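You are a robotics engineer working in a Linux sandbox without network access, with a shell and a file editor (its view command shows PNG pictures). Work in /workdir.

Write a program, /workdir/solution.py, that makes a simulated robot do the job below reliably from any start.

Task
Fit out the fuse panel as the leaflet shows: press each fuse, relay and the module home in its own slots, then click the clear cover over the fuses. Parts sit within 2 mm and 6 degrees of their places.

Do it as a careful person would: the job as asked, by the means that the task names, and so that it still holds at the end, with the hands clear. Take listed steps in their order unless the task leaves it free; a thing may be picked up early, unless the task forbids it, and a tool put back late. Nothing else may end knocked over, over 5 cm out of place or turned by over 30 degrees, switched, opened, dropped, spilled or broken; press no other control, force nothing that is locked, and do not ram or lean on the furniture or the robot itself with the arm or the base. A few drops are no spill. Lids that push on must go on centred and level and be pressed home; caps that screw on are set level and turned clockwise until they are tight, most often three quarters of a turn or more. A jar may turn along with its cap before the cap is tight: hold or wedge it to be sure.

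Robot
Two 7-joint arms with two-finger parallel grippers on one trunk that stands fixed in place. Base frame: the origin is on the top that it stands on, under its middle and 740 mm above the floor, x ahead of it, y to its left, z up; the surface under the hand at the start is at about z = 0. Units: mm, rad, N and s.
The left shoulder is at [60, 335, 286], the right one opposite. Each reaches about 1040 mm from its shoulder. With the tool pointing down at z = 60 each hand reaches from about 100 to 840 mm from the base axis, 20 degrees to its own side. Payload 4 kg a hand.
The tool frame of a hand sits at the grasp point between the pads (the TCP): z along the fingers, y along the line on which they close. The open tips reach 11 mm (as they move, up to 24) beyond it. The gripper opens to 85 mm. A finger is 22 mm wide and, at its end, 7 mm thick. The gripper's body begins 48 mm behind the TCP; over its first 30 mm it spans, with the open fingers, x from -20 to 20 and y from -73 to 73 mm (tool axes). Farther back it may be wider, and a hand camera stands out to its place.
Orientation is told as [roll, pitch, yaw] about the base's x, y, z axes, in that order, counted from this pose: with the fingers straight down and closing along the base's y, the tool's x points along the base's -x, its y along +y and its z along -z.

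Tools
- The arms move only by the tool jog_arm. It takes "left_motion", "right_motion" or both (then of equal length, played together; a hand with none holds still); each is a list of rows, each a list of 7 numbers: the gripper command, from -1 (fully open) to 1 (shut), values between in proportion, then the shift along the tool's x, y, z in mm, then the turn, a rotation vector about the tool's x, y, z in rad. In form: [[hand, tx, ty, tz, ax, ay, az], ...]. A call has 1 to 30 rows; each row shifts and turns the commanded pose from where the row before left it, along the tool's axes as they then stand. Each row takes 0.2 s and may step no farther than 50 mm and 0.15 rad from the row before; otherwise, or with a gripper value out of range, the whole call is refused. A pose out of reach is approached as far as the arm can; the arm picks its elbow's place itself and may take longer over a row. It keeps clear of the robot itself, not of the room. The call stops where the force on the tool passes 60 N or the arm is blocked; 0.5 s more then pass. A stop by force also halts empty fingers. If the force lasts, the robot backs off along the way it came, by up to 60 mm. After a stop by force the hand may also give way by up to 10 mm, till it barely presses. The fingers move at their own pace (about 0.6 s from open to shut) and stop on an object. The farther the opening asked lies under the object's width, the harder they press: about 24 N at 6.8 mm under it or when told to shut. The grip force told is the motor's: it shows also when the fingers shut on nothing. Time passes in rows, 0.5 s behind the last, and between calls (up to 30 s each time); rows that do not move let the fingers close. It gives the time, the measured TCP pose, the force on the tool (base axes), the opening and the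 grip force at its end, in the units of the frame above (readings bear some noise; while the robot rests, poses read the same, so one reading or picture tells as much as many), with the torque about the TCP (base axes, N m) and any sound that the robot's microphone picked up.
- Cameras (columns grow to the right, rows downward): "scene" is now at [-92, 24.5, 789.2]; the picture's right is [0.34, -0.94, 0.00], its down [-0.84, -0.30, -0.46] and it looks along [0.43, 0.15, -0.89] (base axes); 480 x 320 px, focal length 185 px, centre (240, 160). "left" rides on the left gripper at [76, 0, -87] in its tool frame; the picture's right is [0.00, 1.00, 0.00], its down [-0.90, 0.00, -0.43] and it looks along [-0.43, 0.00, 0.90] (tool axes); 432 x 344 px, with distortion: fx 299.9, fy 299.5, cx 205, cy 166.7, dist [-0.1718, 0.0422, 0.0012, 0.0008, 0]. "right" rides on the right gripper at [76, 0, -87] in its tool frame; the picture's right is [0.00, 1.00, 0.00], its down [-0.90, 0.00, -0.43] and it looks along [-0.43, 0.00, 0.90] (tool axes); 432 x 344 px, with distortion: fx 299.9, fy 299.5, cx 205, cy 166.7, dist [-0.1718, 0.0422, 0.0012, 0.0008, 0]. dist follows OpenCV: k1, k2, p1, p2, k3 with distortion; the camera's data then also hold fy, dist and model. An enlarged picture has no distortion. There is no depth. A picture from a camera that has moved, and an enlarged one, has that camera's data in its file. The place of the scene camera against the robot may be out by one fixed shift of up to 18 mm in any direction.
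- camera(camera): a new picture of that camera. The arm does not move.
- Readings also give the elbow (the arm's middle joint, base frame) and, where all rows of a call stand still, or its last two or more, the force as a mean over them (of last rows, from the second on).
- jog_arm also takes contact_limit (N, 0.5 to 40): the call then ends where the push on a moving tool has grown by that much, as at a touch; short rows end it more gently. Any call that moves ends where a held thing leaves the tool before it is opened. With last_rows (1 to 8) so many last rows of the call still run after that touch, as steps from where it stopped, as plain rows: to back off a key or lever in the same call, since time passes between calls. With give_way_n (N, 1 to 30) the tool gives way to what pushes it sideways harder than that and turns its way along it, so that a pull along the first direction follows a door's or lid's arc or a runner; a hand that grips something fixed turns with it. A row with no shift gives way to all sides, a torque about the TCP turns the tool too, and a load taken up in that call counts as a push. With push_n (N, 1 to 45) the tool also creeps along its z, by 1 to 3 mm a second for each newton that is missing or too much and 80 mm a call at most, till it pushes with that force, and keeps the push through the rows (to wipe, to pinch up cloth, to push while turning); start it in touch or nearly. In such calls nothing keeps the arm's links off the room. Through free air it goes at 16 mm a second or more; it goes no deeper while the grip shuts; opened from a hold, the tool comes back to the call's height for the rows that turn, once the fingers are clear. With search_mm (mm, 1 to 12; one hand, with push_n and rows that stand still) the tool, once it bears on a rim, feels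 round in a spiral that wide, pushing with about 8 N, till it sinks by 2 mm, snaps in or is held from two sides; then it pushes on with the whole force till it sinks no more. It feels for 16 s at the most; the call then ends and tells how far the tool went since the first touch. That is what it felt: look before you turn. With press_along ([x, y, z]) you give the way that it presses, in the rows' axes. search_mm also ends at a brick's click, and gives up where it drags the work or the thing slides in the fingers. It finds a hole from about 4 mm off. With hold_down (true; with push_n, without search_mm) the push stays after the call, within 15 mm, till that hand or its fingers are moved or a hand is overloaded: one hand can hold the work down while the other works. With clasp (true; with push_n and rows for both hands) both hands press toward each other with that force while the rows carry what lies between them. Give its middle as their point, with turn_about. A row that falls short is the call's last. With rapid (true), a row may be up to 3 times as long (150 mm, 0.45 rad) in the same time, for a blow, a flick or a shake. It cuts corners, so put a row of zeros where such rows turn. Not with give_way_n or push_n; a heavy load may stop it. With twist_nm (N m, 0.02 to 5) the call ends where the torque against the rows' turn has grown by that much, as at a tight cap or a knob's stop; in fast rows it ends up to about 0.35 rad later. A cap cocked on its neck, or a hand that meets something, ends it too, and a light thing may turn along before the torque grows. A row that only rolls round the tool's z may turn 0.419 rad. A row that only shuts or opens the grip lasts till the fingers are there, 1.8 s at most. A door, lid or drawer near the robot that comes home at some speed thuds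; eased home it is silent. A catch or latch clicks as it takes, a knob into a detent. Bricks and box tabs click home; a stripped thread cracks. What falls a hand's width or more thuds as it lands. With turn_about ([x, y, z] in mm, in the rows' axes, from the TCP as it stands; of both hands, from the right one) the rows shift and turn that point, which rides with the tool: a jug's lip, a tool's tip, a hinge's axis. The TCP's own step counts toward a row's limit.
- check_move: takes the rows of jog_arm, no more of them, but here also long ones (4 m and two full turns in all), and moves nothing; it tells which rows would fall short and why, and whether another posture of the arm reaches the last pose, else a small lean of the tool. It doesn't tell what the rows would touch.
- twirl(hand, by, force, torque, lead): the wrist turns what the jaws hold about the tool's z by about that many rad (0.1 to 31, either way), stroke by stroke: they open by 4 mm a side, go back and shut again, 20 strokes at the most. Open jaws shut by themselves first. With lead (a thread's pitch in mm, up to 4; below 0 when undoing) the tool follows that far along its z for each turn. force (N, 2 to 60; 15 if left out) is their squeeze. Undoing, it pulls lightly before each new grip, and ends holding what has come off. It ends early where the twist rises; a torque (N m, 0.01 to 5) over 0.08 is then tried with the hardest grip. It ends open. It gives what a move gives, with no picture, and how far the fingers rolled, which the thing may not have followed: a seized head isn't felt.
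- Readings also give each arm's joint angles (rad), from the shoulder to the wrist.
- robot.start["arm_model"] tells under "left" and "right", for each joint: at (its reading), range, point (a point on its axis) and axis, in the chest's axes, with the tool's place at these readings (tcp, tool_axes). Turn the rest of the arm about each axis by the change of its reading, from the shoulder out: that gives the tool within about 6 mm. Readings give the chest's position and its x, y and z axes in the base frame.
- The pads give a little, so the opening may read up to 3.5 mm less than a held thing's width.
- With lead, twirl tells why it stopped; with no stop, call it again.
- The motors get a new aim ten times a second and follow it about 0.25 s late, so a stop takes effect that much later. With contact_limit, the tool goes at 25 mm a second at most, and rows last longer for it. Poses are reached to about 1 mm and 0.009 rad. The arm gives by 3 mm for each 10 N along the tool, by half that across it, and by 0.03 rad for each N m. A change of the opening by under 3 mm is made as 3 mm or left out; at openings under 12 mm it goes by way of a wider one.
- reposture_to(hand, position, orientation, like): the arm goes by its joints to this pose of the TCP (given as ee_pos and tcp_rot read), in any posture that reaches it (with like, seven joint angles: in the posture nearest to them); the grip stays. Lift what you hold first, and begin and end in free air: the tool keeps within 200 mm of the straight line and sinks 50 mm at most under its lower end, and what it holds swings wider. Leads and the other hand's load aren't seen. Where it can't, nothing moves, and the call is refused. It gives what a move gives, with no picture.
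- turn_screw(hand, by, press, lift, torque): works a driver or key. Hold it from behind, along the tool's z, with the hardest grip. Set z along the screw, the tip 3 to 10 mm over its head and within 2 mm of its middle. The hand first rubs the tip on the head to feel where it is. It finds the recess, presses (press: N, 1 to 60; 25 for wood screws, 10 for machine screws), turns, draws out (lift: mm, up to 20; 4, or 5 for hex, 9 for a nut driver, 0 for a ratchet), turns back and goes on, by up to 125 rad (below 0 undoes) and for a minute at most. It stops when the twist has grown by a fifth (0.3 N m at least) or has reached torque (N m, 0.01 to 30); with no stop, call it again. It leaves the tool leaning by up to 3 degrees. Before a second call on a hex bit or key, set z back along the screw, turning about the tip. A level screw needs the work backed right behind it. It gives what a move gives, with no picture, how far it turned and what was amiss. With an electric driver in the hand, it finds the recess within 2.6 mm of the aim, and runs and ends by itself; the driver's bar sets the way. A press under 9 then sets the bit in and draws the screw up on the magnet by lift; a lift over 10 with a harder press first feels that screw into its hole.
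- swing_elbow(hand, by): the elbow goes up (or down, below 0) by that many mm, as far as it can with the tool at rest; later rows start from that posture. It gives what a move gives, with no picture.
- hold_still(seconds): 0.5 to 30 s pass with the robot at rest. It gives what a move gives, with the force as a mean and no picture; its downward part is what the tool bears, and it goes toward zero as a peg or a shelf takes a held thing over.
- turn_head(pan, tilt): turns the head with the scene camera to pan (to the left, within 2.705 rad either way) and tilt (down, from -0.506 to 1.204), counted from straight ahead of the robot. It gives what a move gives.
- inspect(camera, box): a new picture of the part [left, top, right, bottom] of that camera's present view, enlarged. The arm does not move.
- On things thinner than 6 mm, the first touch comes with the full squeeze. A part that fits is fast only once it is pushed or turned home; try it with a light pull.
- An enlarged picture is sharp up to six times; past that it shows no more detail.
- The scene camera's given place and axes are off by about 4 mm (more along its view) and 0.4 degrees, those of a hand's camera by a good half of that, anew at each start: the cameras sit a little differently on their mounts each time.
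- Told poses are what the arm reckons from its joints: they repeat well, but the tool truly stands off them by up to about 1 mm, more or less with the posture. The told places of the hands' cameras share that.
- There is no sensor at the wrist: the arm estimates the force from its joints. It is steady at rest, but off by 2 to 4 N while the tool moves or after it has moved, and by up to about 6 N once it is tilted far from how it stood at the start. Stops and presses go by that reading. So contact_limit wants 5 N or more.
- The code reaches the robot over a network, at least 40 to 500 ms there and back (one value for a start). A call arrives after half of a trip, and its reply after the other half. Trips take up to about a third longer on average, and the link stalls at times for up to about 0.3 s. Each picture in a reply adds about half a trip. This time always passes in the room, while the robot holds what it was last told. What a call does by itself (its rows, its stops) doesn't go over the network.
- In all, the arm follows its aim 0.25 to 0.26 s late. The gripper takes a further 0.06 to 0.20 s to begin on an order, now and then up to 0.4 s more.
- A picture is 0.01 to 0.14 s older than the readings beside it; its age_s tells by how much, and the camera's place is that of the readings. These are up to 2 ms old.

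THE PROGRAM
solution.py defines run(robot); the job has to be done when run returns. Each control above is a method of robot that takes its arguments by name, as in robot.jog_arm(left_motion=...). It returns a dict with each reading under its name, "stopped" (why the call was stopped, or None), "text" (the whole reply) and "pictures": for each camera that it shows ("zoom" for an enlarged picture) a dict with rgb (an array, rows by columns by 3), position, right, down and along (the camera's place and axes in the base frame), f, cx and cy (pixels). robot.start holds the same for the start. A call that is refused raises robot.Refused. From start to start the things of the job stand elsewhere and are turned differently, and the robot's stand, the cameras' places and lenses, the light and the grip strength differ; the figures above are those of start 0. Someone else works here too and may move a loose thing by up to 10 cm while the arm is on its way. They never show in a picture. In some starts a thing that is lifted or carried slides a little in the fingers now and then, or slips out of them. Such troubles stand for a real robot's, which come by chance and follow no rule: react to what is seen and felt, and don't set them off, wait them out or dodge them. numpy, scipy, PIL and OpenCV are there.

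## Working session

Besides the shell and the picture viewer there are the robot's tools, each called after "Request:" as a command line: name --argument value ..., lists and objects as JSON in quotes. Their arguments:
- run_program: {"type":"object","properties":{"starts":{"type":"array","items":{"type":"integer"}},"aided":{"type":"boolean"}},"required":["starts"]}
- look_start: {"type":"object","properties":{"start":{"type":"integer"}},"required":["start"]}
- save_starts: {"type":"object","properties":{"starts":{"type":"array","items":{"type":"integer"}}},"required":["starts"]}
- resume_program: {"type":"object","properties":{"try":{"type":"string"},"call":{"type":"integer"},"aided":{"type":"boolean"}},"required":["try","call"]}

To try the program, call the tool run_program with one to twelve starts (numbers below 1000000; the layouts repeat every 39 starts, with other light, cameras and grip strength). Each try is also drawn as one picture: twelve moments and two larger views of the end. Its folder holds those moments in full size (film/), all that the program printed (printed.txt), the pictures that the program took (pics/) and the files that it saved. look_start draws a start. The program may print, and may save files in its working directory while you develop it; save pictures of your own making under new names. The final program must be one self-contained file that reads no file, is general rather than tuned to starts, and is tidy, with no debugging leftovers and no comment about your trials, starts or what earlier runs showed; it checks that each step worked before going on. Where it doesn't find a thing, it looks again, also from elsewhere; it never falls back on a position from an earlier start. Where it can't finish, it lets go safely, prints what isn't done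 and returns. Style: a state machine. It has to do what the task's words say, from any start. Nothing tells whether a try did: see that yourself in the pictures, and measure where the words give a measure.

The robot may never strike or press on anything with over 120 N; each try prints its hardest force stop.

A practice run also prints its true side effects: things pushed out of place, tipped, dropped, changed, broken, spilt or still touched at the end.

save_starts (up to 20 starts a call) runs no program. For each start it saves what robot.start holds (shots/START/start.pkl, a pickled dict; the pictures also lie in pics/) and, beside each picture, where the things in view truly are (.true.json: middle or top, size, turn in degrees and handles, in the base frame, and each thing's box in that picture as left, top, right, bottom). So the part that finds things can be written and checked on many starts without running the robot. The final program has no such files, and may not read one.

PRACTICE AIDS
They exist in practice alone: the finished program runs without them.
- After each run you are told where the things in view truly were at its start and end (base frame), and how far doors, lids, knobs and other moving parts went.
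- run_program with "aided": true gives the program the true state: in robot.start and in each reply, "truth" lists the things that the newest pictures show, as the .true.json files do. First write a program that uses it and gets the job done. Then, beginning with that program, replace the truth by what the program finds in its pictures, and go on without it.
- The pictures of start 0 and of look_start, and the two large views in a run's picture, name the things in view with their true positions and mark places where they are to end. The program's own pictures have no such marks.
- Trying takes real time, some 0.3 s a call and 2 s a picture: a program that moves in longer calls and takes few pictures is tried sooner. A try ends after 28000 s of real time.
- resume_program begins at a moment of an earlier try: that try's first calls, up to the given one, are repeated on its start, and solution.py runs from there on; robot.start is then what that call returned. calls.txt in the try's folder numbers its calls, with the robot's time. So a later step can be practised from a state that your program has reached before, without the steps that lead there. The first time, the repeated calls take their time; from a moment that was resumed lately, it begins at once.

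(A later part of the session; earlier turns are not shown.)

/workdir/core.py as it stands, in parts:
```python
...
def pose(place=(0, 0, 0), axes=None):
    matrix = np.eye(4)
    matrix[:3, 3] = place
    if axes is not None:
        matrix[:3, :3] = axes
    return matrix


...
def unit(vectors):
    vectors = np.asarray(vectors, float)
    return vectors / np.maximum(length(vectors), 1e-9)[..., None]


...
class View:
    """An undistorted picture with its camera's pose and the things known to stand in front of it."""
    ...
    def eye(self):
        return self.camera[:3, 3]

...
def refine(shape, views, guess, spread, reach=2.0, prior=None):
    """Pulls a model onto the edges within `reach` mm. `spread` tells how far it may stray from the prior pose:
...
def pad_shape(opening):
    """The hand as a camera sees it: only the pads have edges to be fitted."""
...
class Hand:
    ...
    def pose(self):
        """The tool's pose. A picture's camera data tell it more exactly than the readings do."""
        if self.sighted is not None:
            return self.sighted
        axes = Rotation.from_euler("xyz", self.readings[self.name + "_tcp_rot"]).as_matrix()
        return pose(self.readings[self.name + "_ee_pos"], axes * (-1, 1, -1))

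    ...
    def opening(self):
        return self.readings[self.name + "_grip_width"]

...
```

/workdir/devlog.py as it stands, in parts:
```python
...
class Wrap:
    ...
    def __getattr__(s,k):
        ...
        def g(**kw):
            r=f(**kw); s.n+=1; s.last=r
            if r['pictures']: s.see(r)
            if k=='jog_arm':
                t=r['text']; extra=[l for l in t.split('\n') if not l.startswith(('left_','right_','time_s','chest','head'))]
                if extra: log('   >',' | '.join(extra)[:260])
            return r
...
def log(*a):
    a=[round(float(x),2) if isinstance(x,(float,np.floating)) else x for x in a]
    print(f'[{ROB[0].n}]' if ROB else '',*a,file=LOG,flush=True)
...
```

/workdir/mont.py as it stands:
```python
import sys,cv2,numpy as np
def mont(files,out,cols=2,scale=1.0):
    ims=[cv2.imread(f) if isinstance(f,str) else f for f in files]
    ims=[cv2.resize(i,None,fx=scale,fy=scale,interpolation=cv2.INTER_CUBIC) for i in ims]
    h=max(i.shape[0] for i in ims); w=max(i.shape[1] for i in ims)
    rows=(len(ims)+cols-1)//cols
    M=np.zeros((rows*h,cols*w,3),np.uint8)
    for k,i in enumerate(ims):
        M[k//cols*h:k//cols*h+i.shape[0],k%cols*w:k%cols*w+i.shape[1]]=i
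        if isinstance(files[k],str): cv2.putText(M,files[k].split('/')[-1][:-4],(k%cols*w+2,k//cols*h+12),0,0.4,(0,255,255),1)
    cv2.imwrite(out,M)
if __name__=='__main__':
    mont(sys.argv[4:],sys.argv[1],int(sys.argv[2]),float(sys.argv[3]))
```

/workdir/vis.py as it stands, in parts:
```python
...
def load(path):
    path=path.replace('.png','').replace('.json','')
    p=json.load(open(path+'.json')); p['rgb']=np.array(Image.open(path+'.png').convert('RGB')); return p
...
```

View /workdir/v/a.png

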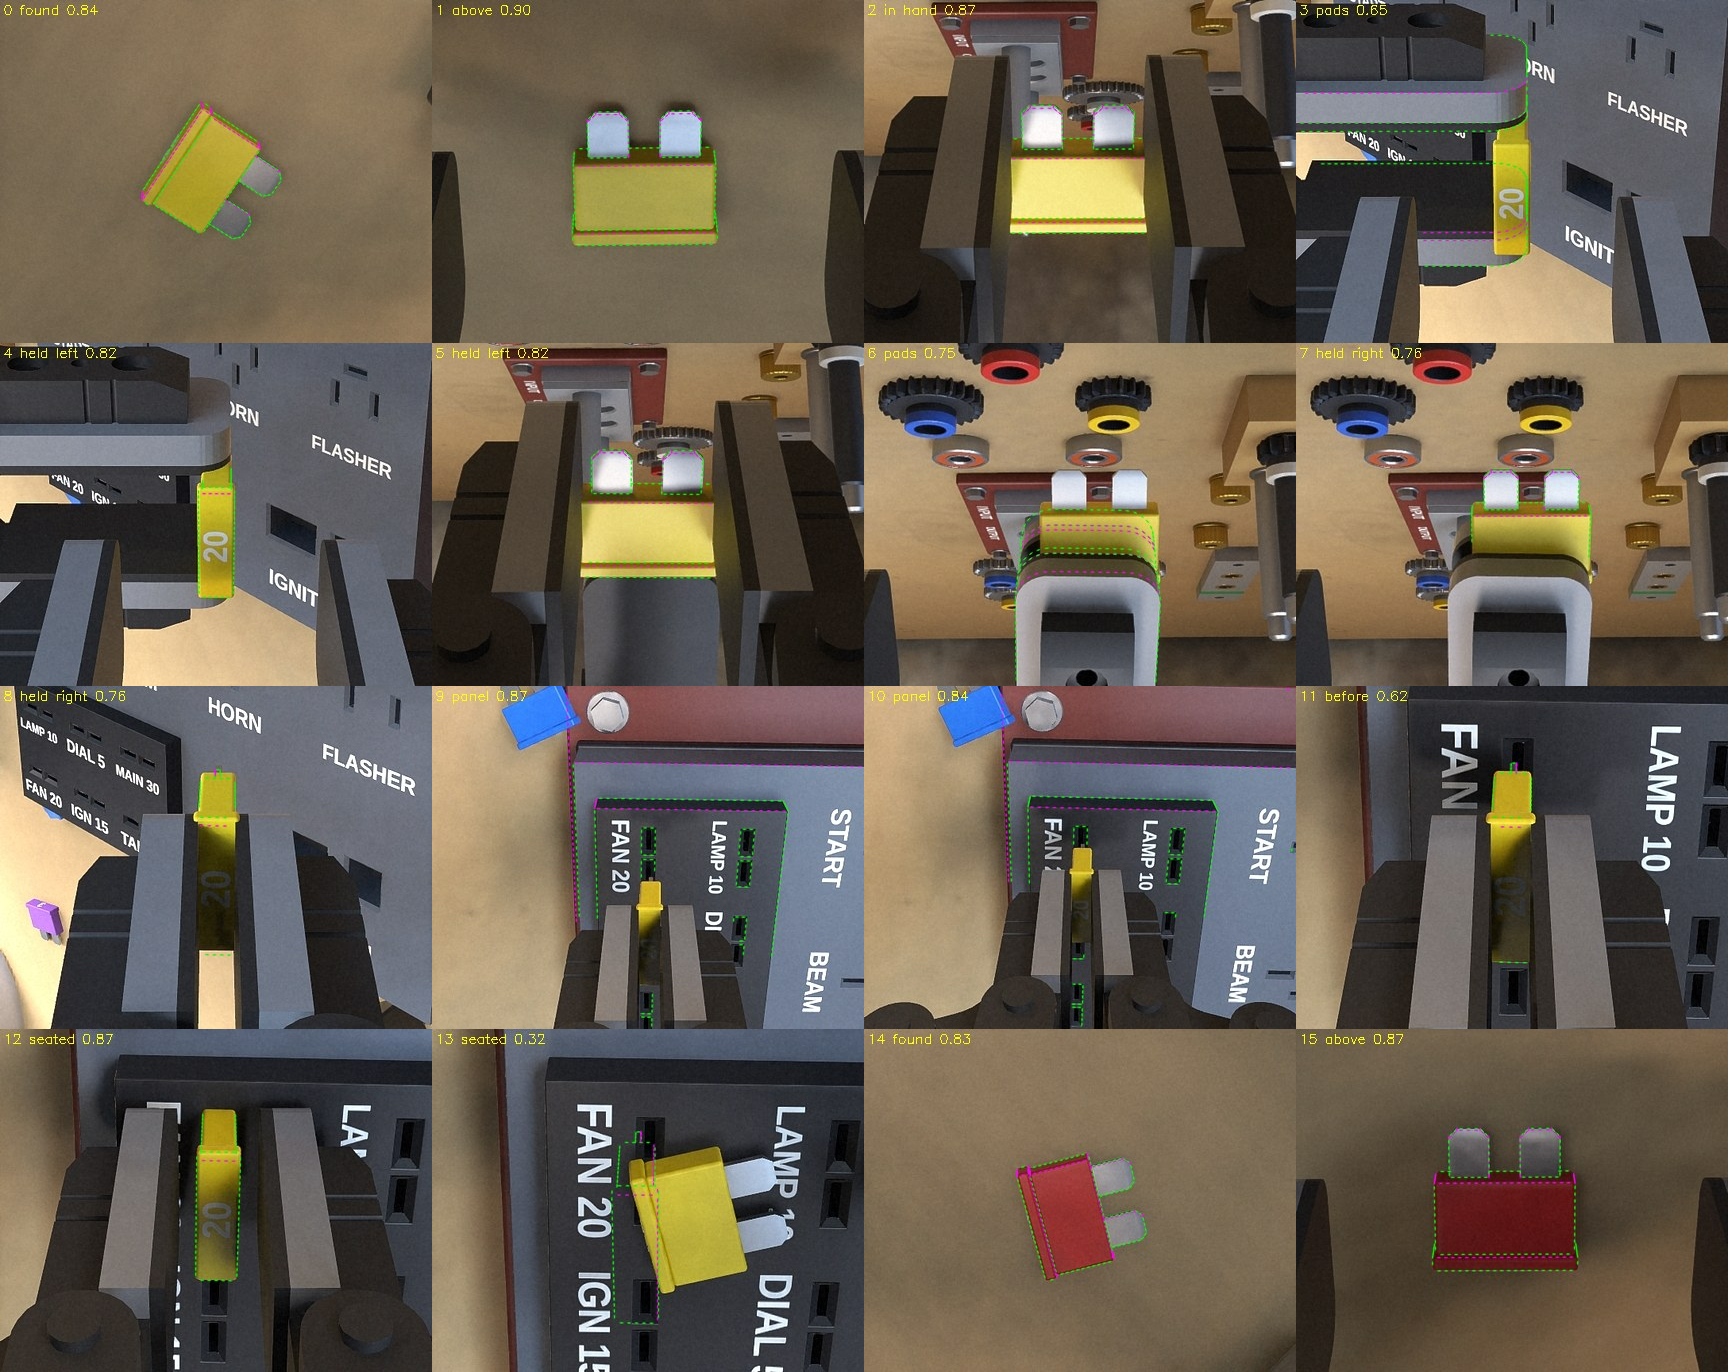

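```bash
cd /workdir && sed -i "s/l.startswith(('left_','right_','time_s','chest','head'))/l.startswith(('left','right','time_s','chest','head'))/" devlog.py && sed -E 's/(left|right) joints allow a turn about the tool.s z of: \[[^]]*\]( \| )?//' runs/013_start39/log.txt | grep -v '> *$' | cut -c1-170 | tail -n +45
```

```text
[84] pads #20 s=0.76 k=0.00 [ 0.83  0.63 -1.52  0.    0.01 -0.01]
[84] held right #21 s=0.72 k=0.87 [-0.63  1.5   0.95 -0.1  -3.28 -5.9 ]
[84] held right #22 s=0.72 k=0.87 [-0.63  1.5   0.95 -0.1  -3.28 -5.9 ]
[88] panel #23 s=0.89 k=0.82 [273.84 137.37   1.02  -0.02  -0.03  -0.13]
[90] panel #24 s=0.89 k=0.81 [274.11 137.37   0.81  -0.07  -0.07  -0.11]
[92] before #25 s=0.58 k=0.45 [-0.09  0.51  0.08  0.29  0.12 -0.87]
[92] off [-0.27 -0.24  8.52 -0.02  0.01 -0.3 ] [1.1 0.9 1. ]
[93] push 8 None [ 0.62  0.87  5.51  0.05 -0.11 -0.47] [ 1.4 -1.3  7.9] 5.5
[94] push 16 None [ 1.17  1.36  4.61  0.23 -0.21 -0.3 ] [ 1.8 -2.5 15.3] 5.2
[95] push 24 None [ 0.9   1.93  2.82  0.33 -0.08 -0.36] [ 0.5 -5.4 23.1] 5.5
[96] push 32 None [-0.4   4.4  -7.68  0.45 -0.13 -0.3 ] [-2.4 -2.6 22.5] 5.2
[99] seated #26 s=0.41 k=0.39 [-1.25  0.8   7.03 -0.04 -0.08 -0.52]
[102] press 8 None [ 0.32  0.06 12.97  0.29  0.11 -0.29] [-0.3  0.8  0.9]
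[103] press 35 None [ 0.51  0.18 13.07  0.23 -0.   -0.23] [ -5.6 -12.7  36.1]
[106] seated #27 s=0.33 k=0.04 [ 0.58  0.48  7.26 -0.07 -0.05  1.9 ]
[106] ===== green fuse
[110] found #28 s=0.85 k=0.94 [ 324.83  419.98    3.37  116.65   16.78 -120.64]
[110] [318.65 418.18   2.61] [323.0, 419.0, 2.0]
[113] grasp left offer 1 30.3 0.36
[114] above #29 s=0.90 k=0.91 [-0.12  0.2  -0.36 -0.04  0.31  0.19]
[118] width 18.4 [ 2.  -1.9  1.4]
[121] in hand #30 s=0.85 k=0.81 [-0.43 -0.19 -1.29 -0.1  -0.07 -0.26]
[125] pads #31 s=0.67 k=0.00 [ 4.96 -3.   -0.2  -0.11  0.06  0.28]
[125] held left #32 s=0.80 k=0.76 [ 0.01 -0.13  0.    1.19 -0.33 -0.33]
[125] held left #33 s=0.80 k=0.76 [ 0.01 -0.13  0.    1.19 -0.33 -0.33]
[127] taken 5.2 None 5.2 [-1.3 -4.4  5.8] [ 1.4  3.9 -2.5]
[131] pads #34 s=0.71 k=0.00 [ 0.57  0.87 -0.87  0.   -0.02  0.  ]
[131] held right #35 s=0.78 k=0.84 [ 0.33  1.78  1.81 -2.14 -0.44  0.83]
[131] held right #36 s=0.78 k=0.84 [ 0.33  1.78  1.81 -2.14 -0.44  0.83]
[135] panel #37 s=0.88 k=0.83 [273.84 137.35   0.85  -0.04  -0.1   -0.2 ]
[137] panel #38 s=0.88 k=0.83 [274.12 137.5    1.01  -0.01  -0.13  -0.21]
[139] before #39 s=0.73 k=0.59 [ 0.15  0.95  0.42  0.78 -1.17  0.05]
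[139] off [-0.91 -0.49  8.84 -0.24  0.09  0.46] [-1.5  0.8  0.1]
[140] push 8 None [-0.56  0.76  5.79 -0.12  0.08  0.52] [-1.8  0.1  7.6] 5.2
[141] push 16 None [ 0.2   0.49  5.19 -0.07 -0.04  0.51] [-1.8 -3.2 16.2] 5.2
[142] push 24 None [0.43 1.51 1.4  0.16 0.08 0.52] [-2.7 -6.3 23.1] 5.2
[143] push 32 None [ 0.17  2.46 -6.41 -0.12 -0.04  0.57] [-3.1 -7.3 32.4] 5.2
[146] seated #40 s=0.89 k=0.00 [ 0.05  1.49  2.26  1.42  0.37 -0.04]
[149] press 8 None [-1.36 -0.11  8.64  0.11 -0.52 -0.11] [-0.9 -0.1  4.6]
[150] press 35 None [-0.16  0.07 13.54  0.11 -0.11 -0.11] [-3.9 -7.5 34.3]
[153] seated #41 s=0.26 k=0.32 [-0.55  1.33  6.81 -0.39 -2.04 -0.18]
[153] ===== black relay0
[156] found #42 s=0.80 k=0.70 [418.66  42.44  13.76 -87.29 -27.4   27.55]
[156] [411.28  53.17  14.12] [415.0, 49.0, 14.0]
[160] grasp left offer 1 40.0 0.31
[161] above #43 s=0.83 k=0.74 [ 0.31  0.99  1.5   0.4  -0.3  -0.32]
[165] width 28.1 [ 2.   0.7 -1.6]
[168] rolls [np.float64(0.68), np.float64(0.44), np.float64(0.37), np.float64(0.39)]
[168] in hand #44 s=0.70 k=0.68 [ 0.07  1.66  0.78  0.13  0.62 -0.59]
[172] pads #45 s=0.76 k=0.00 [ 4.98 -2.58  0.12 -0.04 -0.01  0.29]
[172] held left #46 s=0.64 k=0.72 [ 0.1  -2.05 -1.44 -0.18  0.29  0.63]
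[172] held left #47 s=0.64 k=0.72 [ 0.1  -2.05 -1.44 -0.18  0.29  0.63]
[174] taken 13.0 None 28.1 [-1.3 -1.6  2.1] [0.4 0.6 0.5]
[178] pads #48 s=0.89 k=0.00 [ 0.5   0.78 -1.55 -0.02 -0.03 -0.01]
[178] held right #49 s=0.70 k=0.73 [-2.36 -0.08  3.33 -0.04 -2.49 -0.01]
[178] held right #50 s=0.70 k=0.73 [-2.36 -0.08  3.33 -0.04 -2.49 -0.01]
[182] panel #51 s=0.78 k=0.67 [273.59 137.16   0.9    0.03  -0.02  -0.15]
[184] panel #52 s=0.82 k=0.78 [273.54 137.29   0.82   0.04   0.06  -0.17]
[186] before #53 s=0.84 k=0.46 [ 0.22  0.06 -0.11  0.14 -0.52 -0.02]
[186] off [ 0.6  -0.66 13.54 -0.34  0.23  0.38] [-1.   0.2 -0.5]
[187] push 8 None [ 0.41 -0.31  5.83 -0.3   0.26  0.46] [-0.6  0.5  5.1] 28.1
[188] push 16 None [ 0.41 -0.31  3.43 -0.3   0.26  0.46] [-1.  -2.7 15.4] 28.1
[189]    > heard: snap
[189] push 24 None [ 0.25 -0.34 -0.19 -0.19  0.03  0.46] [-3.1 -7.1 24. ] 28.1
[190] push 32 None [ 0.89 -0.45 -6.38 -0.19  0.14  0.46] [-3.4 -8.1 26.6] 28.1
[193] seated #54 s=0.78 k=0.00 [-0.65  0.06 -0.6  -0.07  1.85  0.09]
[195]    > heard: pop
[196] press 8 None [-1.27 -0.05  9.8   0.29 -0.17  0.06] [-0.6  0.   5.2]
[197]    > heard: snap
[197] press 35 None [-2.77 -0.16 21.4   0.11 -0.29  0.11] [-2.2 -8.1 26.3]
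[198]    > heard: pop
[200] seated #55 s=0.68 k=0.60 [-4.72 -0.07  8.06 -0.02  4.14  0.48]
[200] ===== ignition module
[203] found #56 s=0.83 k=0.73 [464.48 -53.56  12.45   1.9  -92.63   3.49]
[203] [443.09 -54.51  13.54] [449.0, -54.0, 12.0]
[206] grasp right offer 1 70.0 0.42
[207] above #57 s=0.80 k=0.63 [-2.62 -0.15  0.81 -0.37  2.03 -1.23]
[211] width 58.0 [-0.9  1.4 -0.3]
[214] rolls [np.float64(0.64), np.float64(0.36)]
[214] in hand #58 s=0.73 k=0.64 [ 1.77 -0.47 -0.66  0.15 -1.04  0.07]
[218] pads #59 s=0.90 k=0.00 [ 3.08  1.9  -0.33  0.   -0.01 -0.14]
[218] held right #60 s=0.71 k=0.55 [-1.48 -0.02  1.01 -0.07  1.46  0.11]
[218] held right #61 s=0.71 k=0.55 [-1.48 -0.02  1.01 -0.07  1.46  0.11]
[220] taken 20.0 None 24.0 [1.4 2.  1.7] [-1.  -1.3  0.3]
[224] pads #62 s=0.88 k=0.00 [ 0.22  0.27  0.63  0.03 -0.05 -0.  ]
[224] held left #63 s=0.66 k=0.72 [ 0.32  1.5   2.93 -0.12 -0.84 -0.32]
[224] held left #64 s=0.66 k=0.72 [ 0.32  1.5   2.93 -0.12 -0.84 -0.32]
[228] panel #65 s=0.79 k=0.63 [273.63 136.05   0.08   0.16   0.06  -0.03]
[230] panel #66 s=0.83 k=0.71 [273.72 136.15   0.03   0.14   0.04   0.  ]
[232] before #67 s=0.89 k=0.00 [-0.53 -0.94 -1.84  0.43  1.19  0.27]
[232] off [-0.82 -0.14 13.48  0.02  0.23  0.25] [ 3.  -0.4 -1.4]
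[233] push 8 None [ 0.8   1.01  9.93 -0.15  0.1   0.3 ] [2.2 0.9 7.3] 24.0
[234] push 16 None [0.76 1.14 5.43 0.02 0.16 0.07] [ 0.4  1.8 13.8] 24.0
[235]    > heard: snap
[235] push 24 None [ 0.76  1.    1.23 -0.26  0.04  0.07] [-0.9  2.3 23.2] 24.0
[236] push 32 None [ 0.26  0.39 -2.87 -0.26  0.04  0.18] [-2.6  2.9 25.2] 24.0
[239] seated #68 s=0.93 k=0.00 [ 0.01 -0.54 -0.96  0.15  0.68  0.18]
[242]    > heard: pop
[242] press 8 None [-0.42 -0.18  0.47  0.29 -0.11  0.11] [-0.9  1.1  7.2]
[243]    > heard: snap
[243] press 35 None [-1.33  0.22 10.97  0.12 -0.52  0.23] [-2.5  2.9 25.4]
[244]    > heard: pop
[246] seated #69 s=0.88 k=0.00 [-1.06  3.05  9.29  0.01  0.17  0.82]
[246] ===== flasher relay
[249] found #70 s=0.72 k=0.67 [438.4  172.55  15.2  -63.96  68.33 -43.7 ]
[249] [454.84 176.94  15.08] [450.0, 175.0, 15.0]
[252] grasp left offer 1 42.0 0.3
[253] above #71 s=0.79 k=0.77 [ 0.85  0.38  1.86  0.82 -0.34 -0.6 ]
[257] width 30.4 [ 2.1 -0.7 -0.2]
[261] rolls [np.float64(0.72), np.float64(0.44), np.float64(0.27), np.float64(0.29), np.float64(0.26), np.float64(0.28), np.float64(0.25), np.float64(0.22), np.float64(0.
[261] in hand #72 s=0.82 k=0.72 [-0.07  0.52  0.15 -0.44 -0.42 -0.84]
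[265] pads #73 s=0.77 k=0.00 [ 5.57 -2.83  0.58  0.01 -0.05  0.25]
[265] held left #74 s=0.59 k=0.72 [-0.18 -0.67 -0.56 -0.45  0.17 -0.15]
[265] held left #75 s=0.59 k=0.72 [-0.18 -0.67 -0.56 -0.45  0.17 -0.15]
[267] taken 17.0 None 30.0 [-1.6  0.   2.7] [ 0.6  0.1 -2.1]
[271] pads #76 s=0.70 k=0.00 [ 0.58  0.63 -0.57  0.    0.02 -0.01]
[271] held right #77 s=0.60 k=0.61 [-2.21 -0.15  4.58 -1.97 -0.24 -0.07]
[271] held right #78 s=0.60 k=0.61 [-2.21 -0.15  4.58 -1.97 -0.24 -0.07]
[275] panel #79 s=0.76 k=0.68 [273.5  137.48   0.66   0.08   0.14  -0.09]
[277] panel #80 s=0.78 k=0.71 [273.59 137.34   0.73   0.     0.28  -0.17]
[279] before #81 s=0.81 k=0.00 [-0.36  0.69  0.34  1.16  0.16  0.01]
[279] off [-1.    0.08 12.94  0.    0.21  0.09] [-0.5  1.1  0.2]
[280] push 8 None [-0.65 -0.68  7.4  -0.21  0.31  0.15] [-1.  -1.8  5.9] 30.0
[281] push 16 None [-0.6  -0.36  4.4  -0.18  0.42  0.15] [-2.7 -3.9 15.1] 30.0
[282]    > heard: snap
[282] push 24 None [-0.2  -0.35 -0.6  -0.16  0.3   0.26] [-2.6 -4.4 21.8] 30.0
[283] push 32 None [  0.15  -0.39 -12.2   -0.22   0.31   0.27] [-3.2 -4.1 24. ] 30.0
[286] seated #82 s=0.79 k=0.00 [-0.28 -0.09  0.13  0.39 -0.05  0.02]
[288]    > heard: pop
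[289] press 8 None [-0.77 -0.32 11.43  0.29  0.23  0.06] [-2.  -0.2  5. ]
[290]    > heard: snap
[290] press 35 None [-1.28  0.05 28.33  0.23  0.23 -0.06] [-2.7 -3.8 20.9]
[291]    > heard: pop
[293] seated #83 s=0.11 k=0.00 [-2.28 -0.19  1.63  0.2   0.43 -0.02]
[293] ===== fuse cover
[296] found #84 s=0.87 k=0.75 [ 374.99  313.86   -0.78   -1.52   -1.36 -173.77]
[296] [375.52 314.68  18.65] [375.0, 315.0, 18.0]
[300] grasp left fetch 5.8 20.0 0.09
[301] above #85 s=0.81 k=0.68 [-0.97 -0.88 -1.89 -1.2   1.25  0.19]
[304]    > stopped in row 4 (left hand): the force on the tool changed by as much as was asked; the commanded pose now lies on the row's line, as far along as the tool go
[304] SETBACK the fingers met something
```

```bash
cd /workdir
cat > t6.py <<'E'
from vis import *
M=pickle.load(open('mounts.pkl','rb'))
for i,s in enumerate((0,1,8,10)):
    L=pickle.load(open(f'runs/009_start{s}/log.pkl','rb'))
    if i==0: print([(e.get('tag'),list(e.keys())) for e in L if e.get('tag')=='pad'][:1], [e.get('tag') for e in L])
E
python t6.py | cut -c1-900; grep -n "pad" runs/009_start0/solution.py
```

```text
[('pad', ['pic', 'hand', 'pose', 'width', 'st', 'truth', 'box', 'tag'])] ['panel', 'panel', 'panel', 'panel', 'panel', 'panel', 'panel', 'panel', 'panel', 'panel', 'pad', 'pad', 'pad', 'pad', 'pad', 'pad', 'pad', 'step', 'step', 'step', 'step', 'step', 'step', 'step', 'step', 'step', 'step', 'step', 'step', 'step', 'step', 'step', 'step', 'panel', 'panel', 'panel', 'panel', 'panel', 'panel', 'panel', 'panel', 'panel', 'panel', 'pad', 'pad', 'pad', 'pad', 'pad', 'pad', 'pad']
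18:            b.up(robot.jog_arm(**{h+'_motion':[[1-2*w/85,0,0,0,0,0,0]]})); p,R=b.pose(h); b.zoom(h,p+R[:,2]*2+R[:,0]*8,w/2+18); tag('pad')
```

```bash
cd /workdir && cat > t6.py <<'E'
from vis import *
M=pickle.load(open('mounts.pkl','rb'))
for i,s in enumerate((0,1,8,10)):
    L=pickle.load(open(f'runs/009_start{s}/log.pkl','rb'))
    for j,h in enumerate(('left','right')):
        m=M[2*i+j]; out=[]
        for e in L:
            if e['tag']=='pad' and e['hand']==h:
                v=View(e['pic'],m); f=refine(pad_shape(e['width']),[v],np.eye(4),(4,4,4,.001,.001,.003),1.5)
                ray=unit(np.array([6,0,10])-v.eye); d=f.pose[:3,3]
                out.append(f"{e['width']:.1f}:{d@ray:+.2f}/{d@np.cross(Y,ray):+.2f}/{d[1]:+.2f}")
        print(s,h[0],' '.join(out))
E
python t6.py
```

```text
0 l 85.2:-0.51/-0.06/+0.02 60.5:+0.21/+0.00/-0.02 40.5:+0.53/+0.04/-0.00 28.5:+0.99/+0.11/+0.00 19.2:-0.17/+0.01/+0.01 12.0:-1.49/-0.11/+0.00 4.5:+1.27/+0.12/-0.01
0 r 85.2:+0.12/+0.07/-0.00 60.0:-0.24/-0.01/-0.02 40.0:-0.29/-0.02/-0.02 28.0:-0.31/-0.01/-0.01 19.2:+0.93/+0.07/-0.02 12.0:+0.01/-0.02/-0.03 4.5:+3.87/+0.31/+0.00
1 l 85.3:-0.28/-0.01/+0.01 60.5:+0.22/+0.00/-0.01 40.5:+0.46/+0.01/-0.00 28.6:+1.36/+0.14/-0.00 19.0:-1.26/-0.10/+0.02 11.9:-2.16/-0.17/+0.02 4.4:-0.19/+0.00/-0.01
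1 r 85.3:+0.42/+0.10/+0.02 59.8:-0.58/-0.08/-0.01 40.1:+0.15/+0.00/+0.01 27.9:-0.63/-0.05/+0.01 19.0:-0.09/-0.00/+0.01 11.9:-0.88/-0.10/-0.01 4.4:+3.35/+0.25/-0.00
8 l 85.3:-0.13/+0.06/+0.03 60.5:+0.34/+0.07/-0.02 40.3:-0.05/-0.01/-0.00 28.4:+0.52/+0.05/-0.00 19.1:-0.76/-0.07/+0.02 12.2:+0.01/-0.02/-0.01 4.3:-3.03/-0.26/+0.04
8 r 85.3:+0.24/+0.02/+0.00 60.1:-0.12/-0.07/-0.01 40.0:-0.44/-0.07/-0.01 28.1:-0.06/+0.01/+0.01 19.1:+0.08/+0.02/+0.00 11.9:-1.22/-0.08/-0.01 4.3:+0.29/+0.02/-0.02
10 l 85.3:-0.14/-0.06/+0.06 60.3:-0.04/-0.03/-0.01 40.3:+0.01/-0.03/-0.00 28.3:+0.14/+0.02/+0.00 19.2:-0.18/-0.00/+0.01 12.5:+2.48/+0.25/-0.07 4.4:-0.81/-0.01/-0.01
10 r 85.3:+0.22/+0.09/+0.01 60.1:-0.17/-0.03/-0.00 40.0:-0.48/-0.07/+0.01 28.1:-0.10/-0.01/+0.02 19.2:+0.70/+0.04/+0.01 12.0:-0.46/-0.06/+0.01 4.4:+2.20/+0.16/+0.00
```

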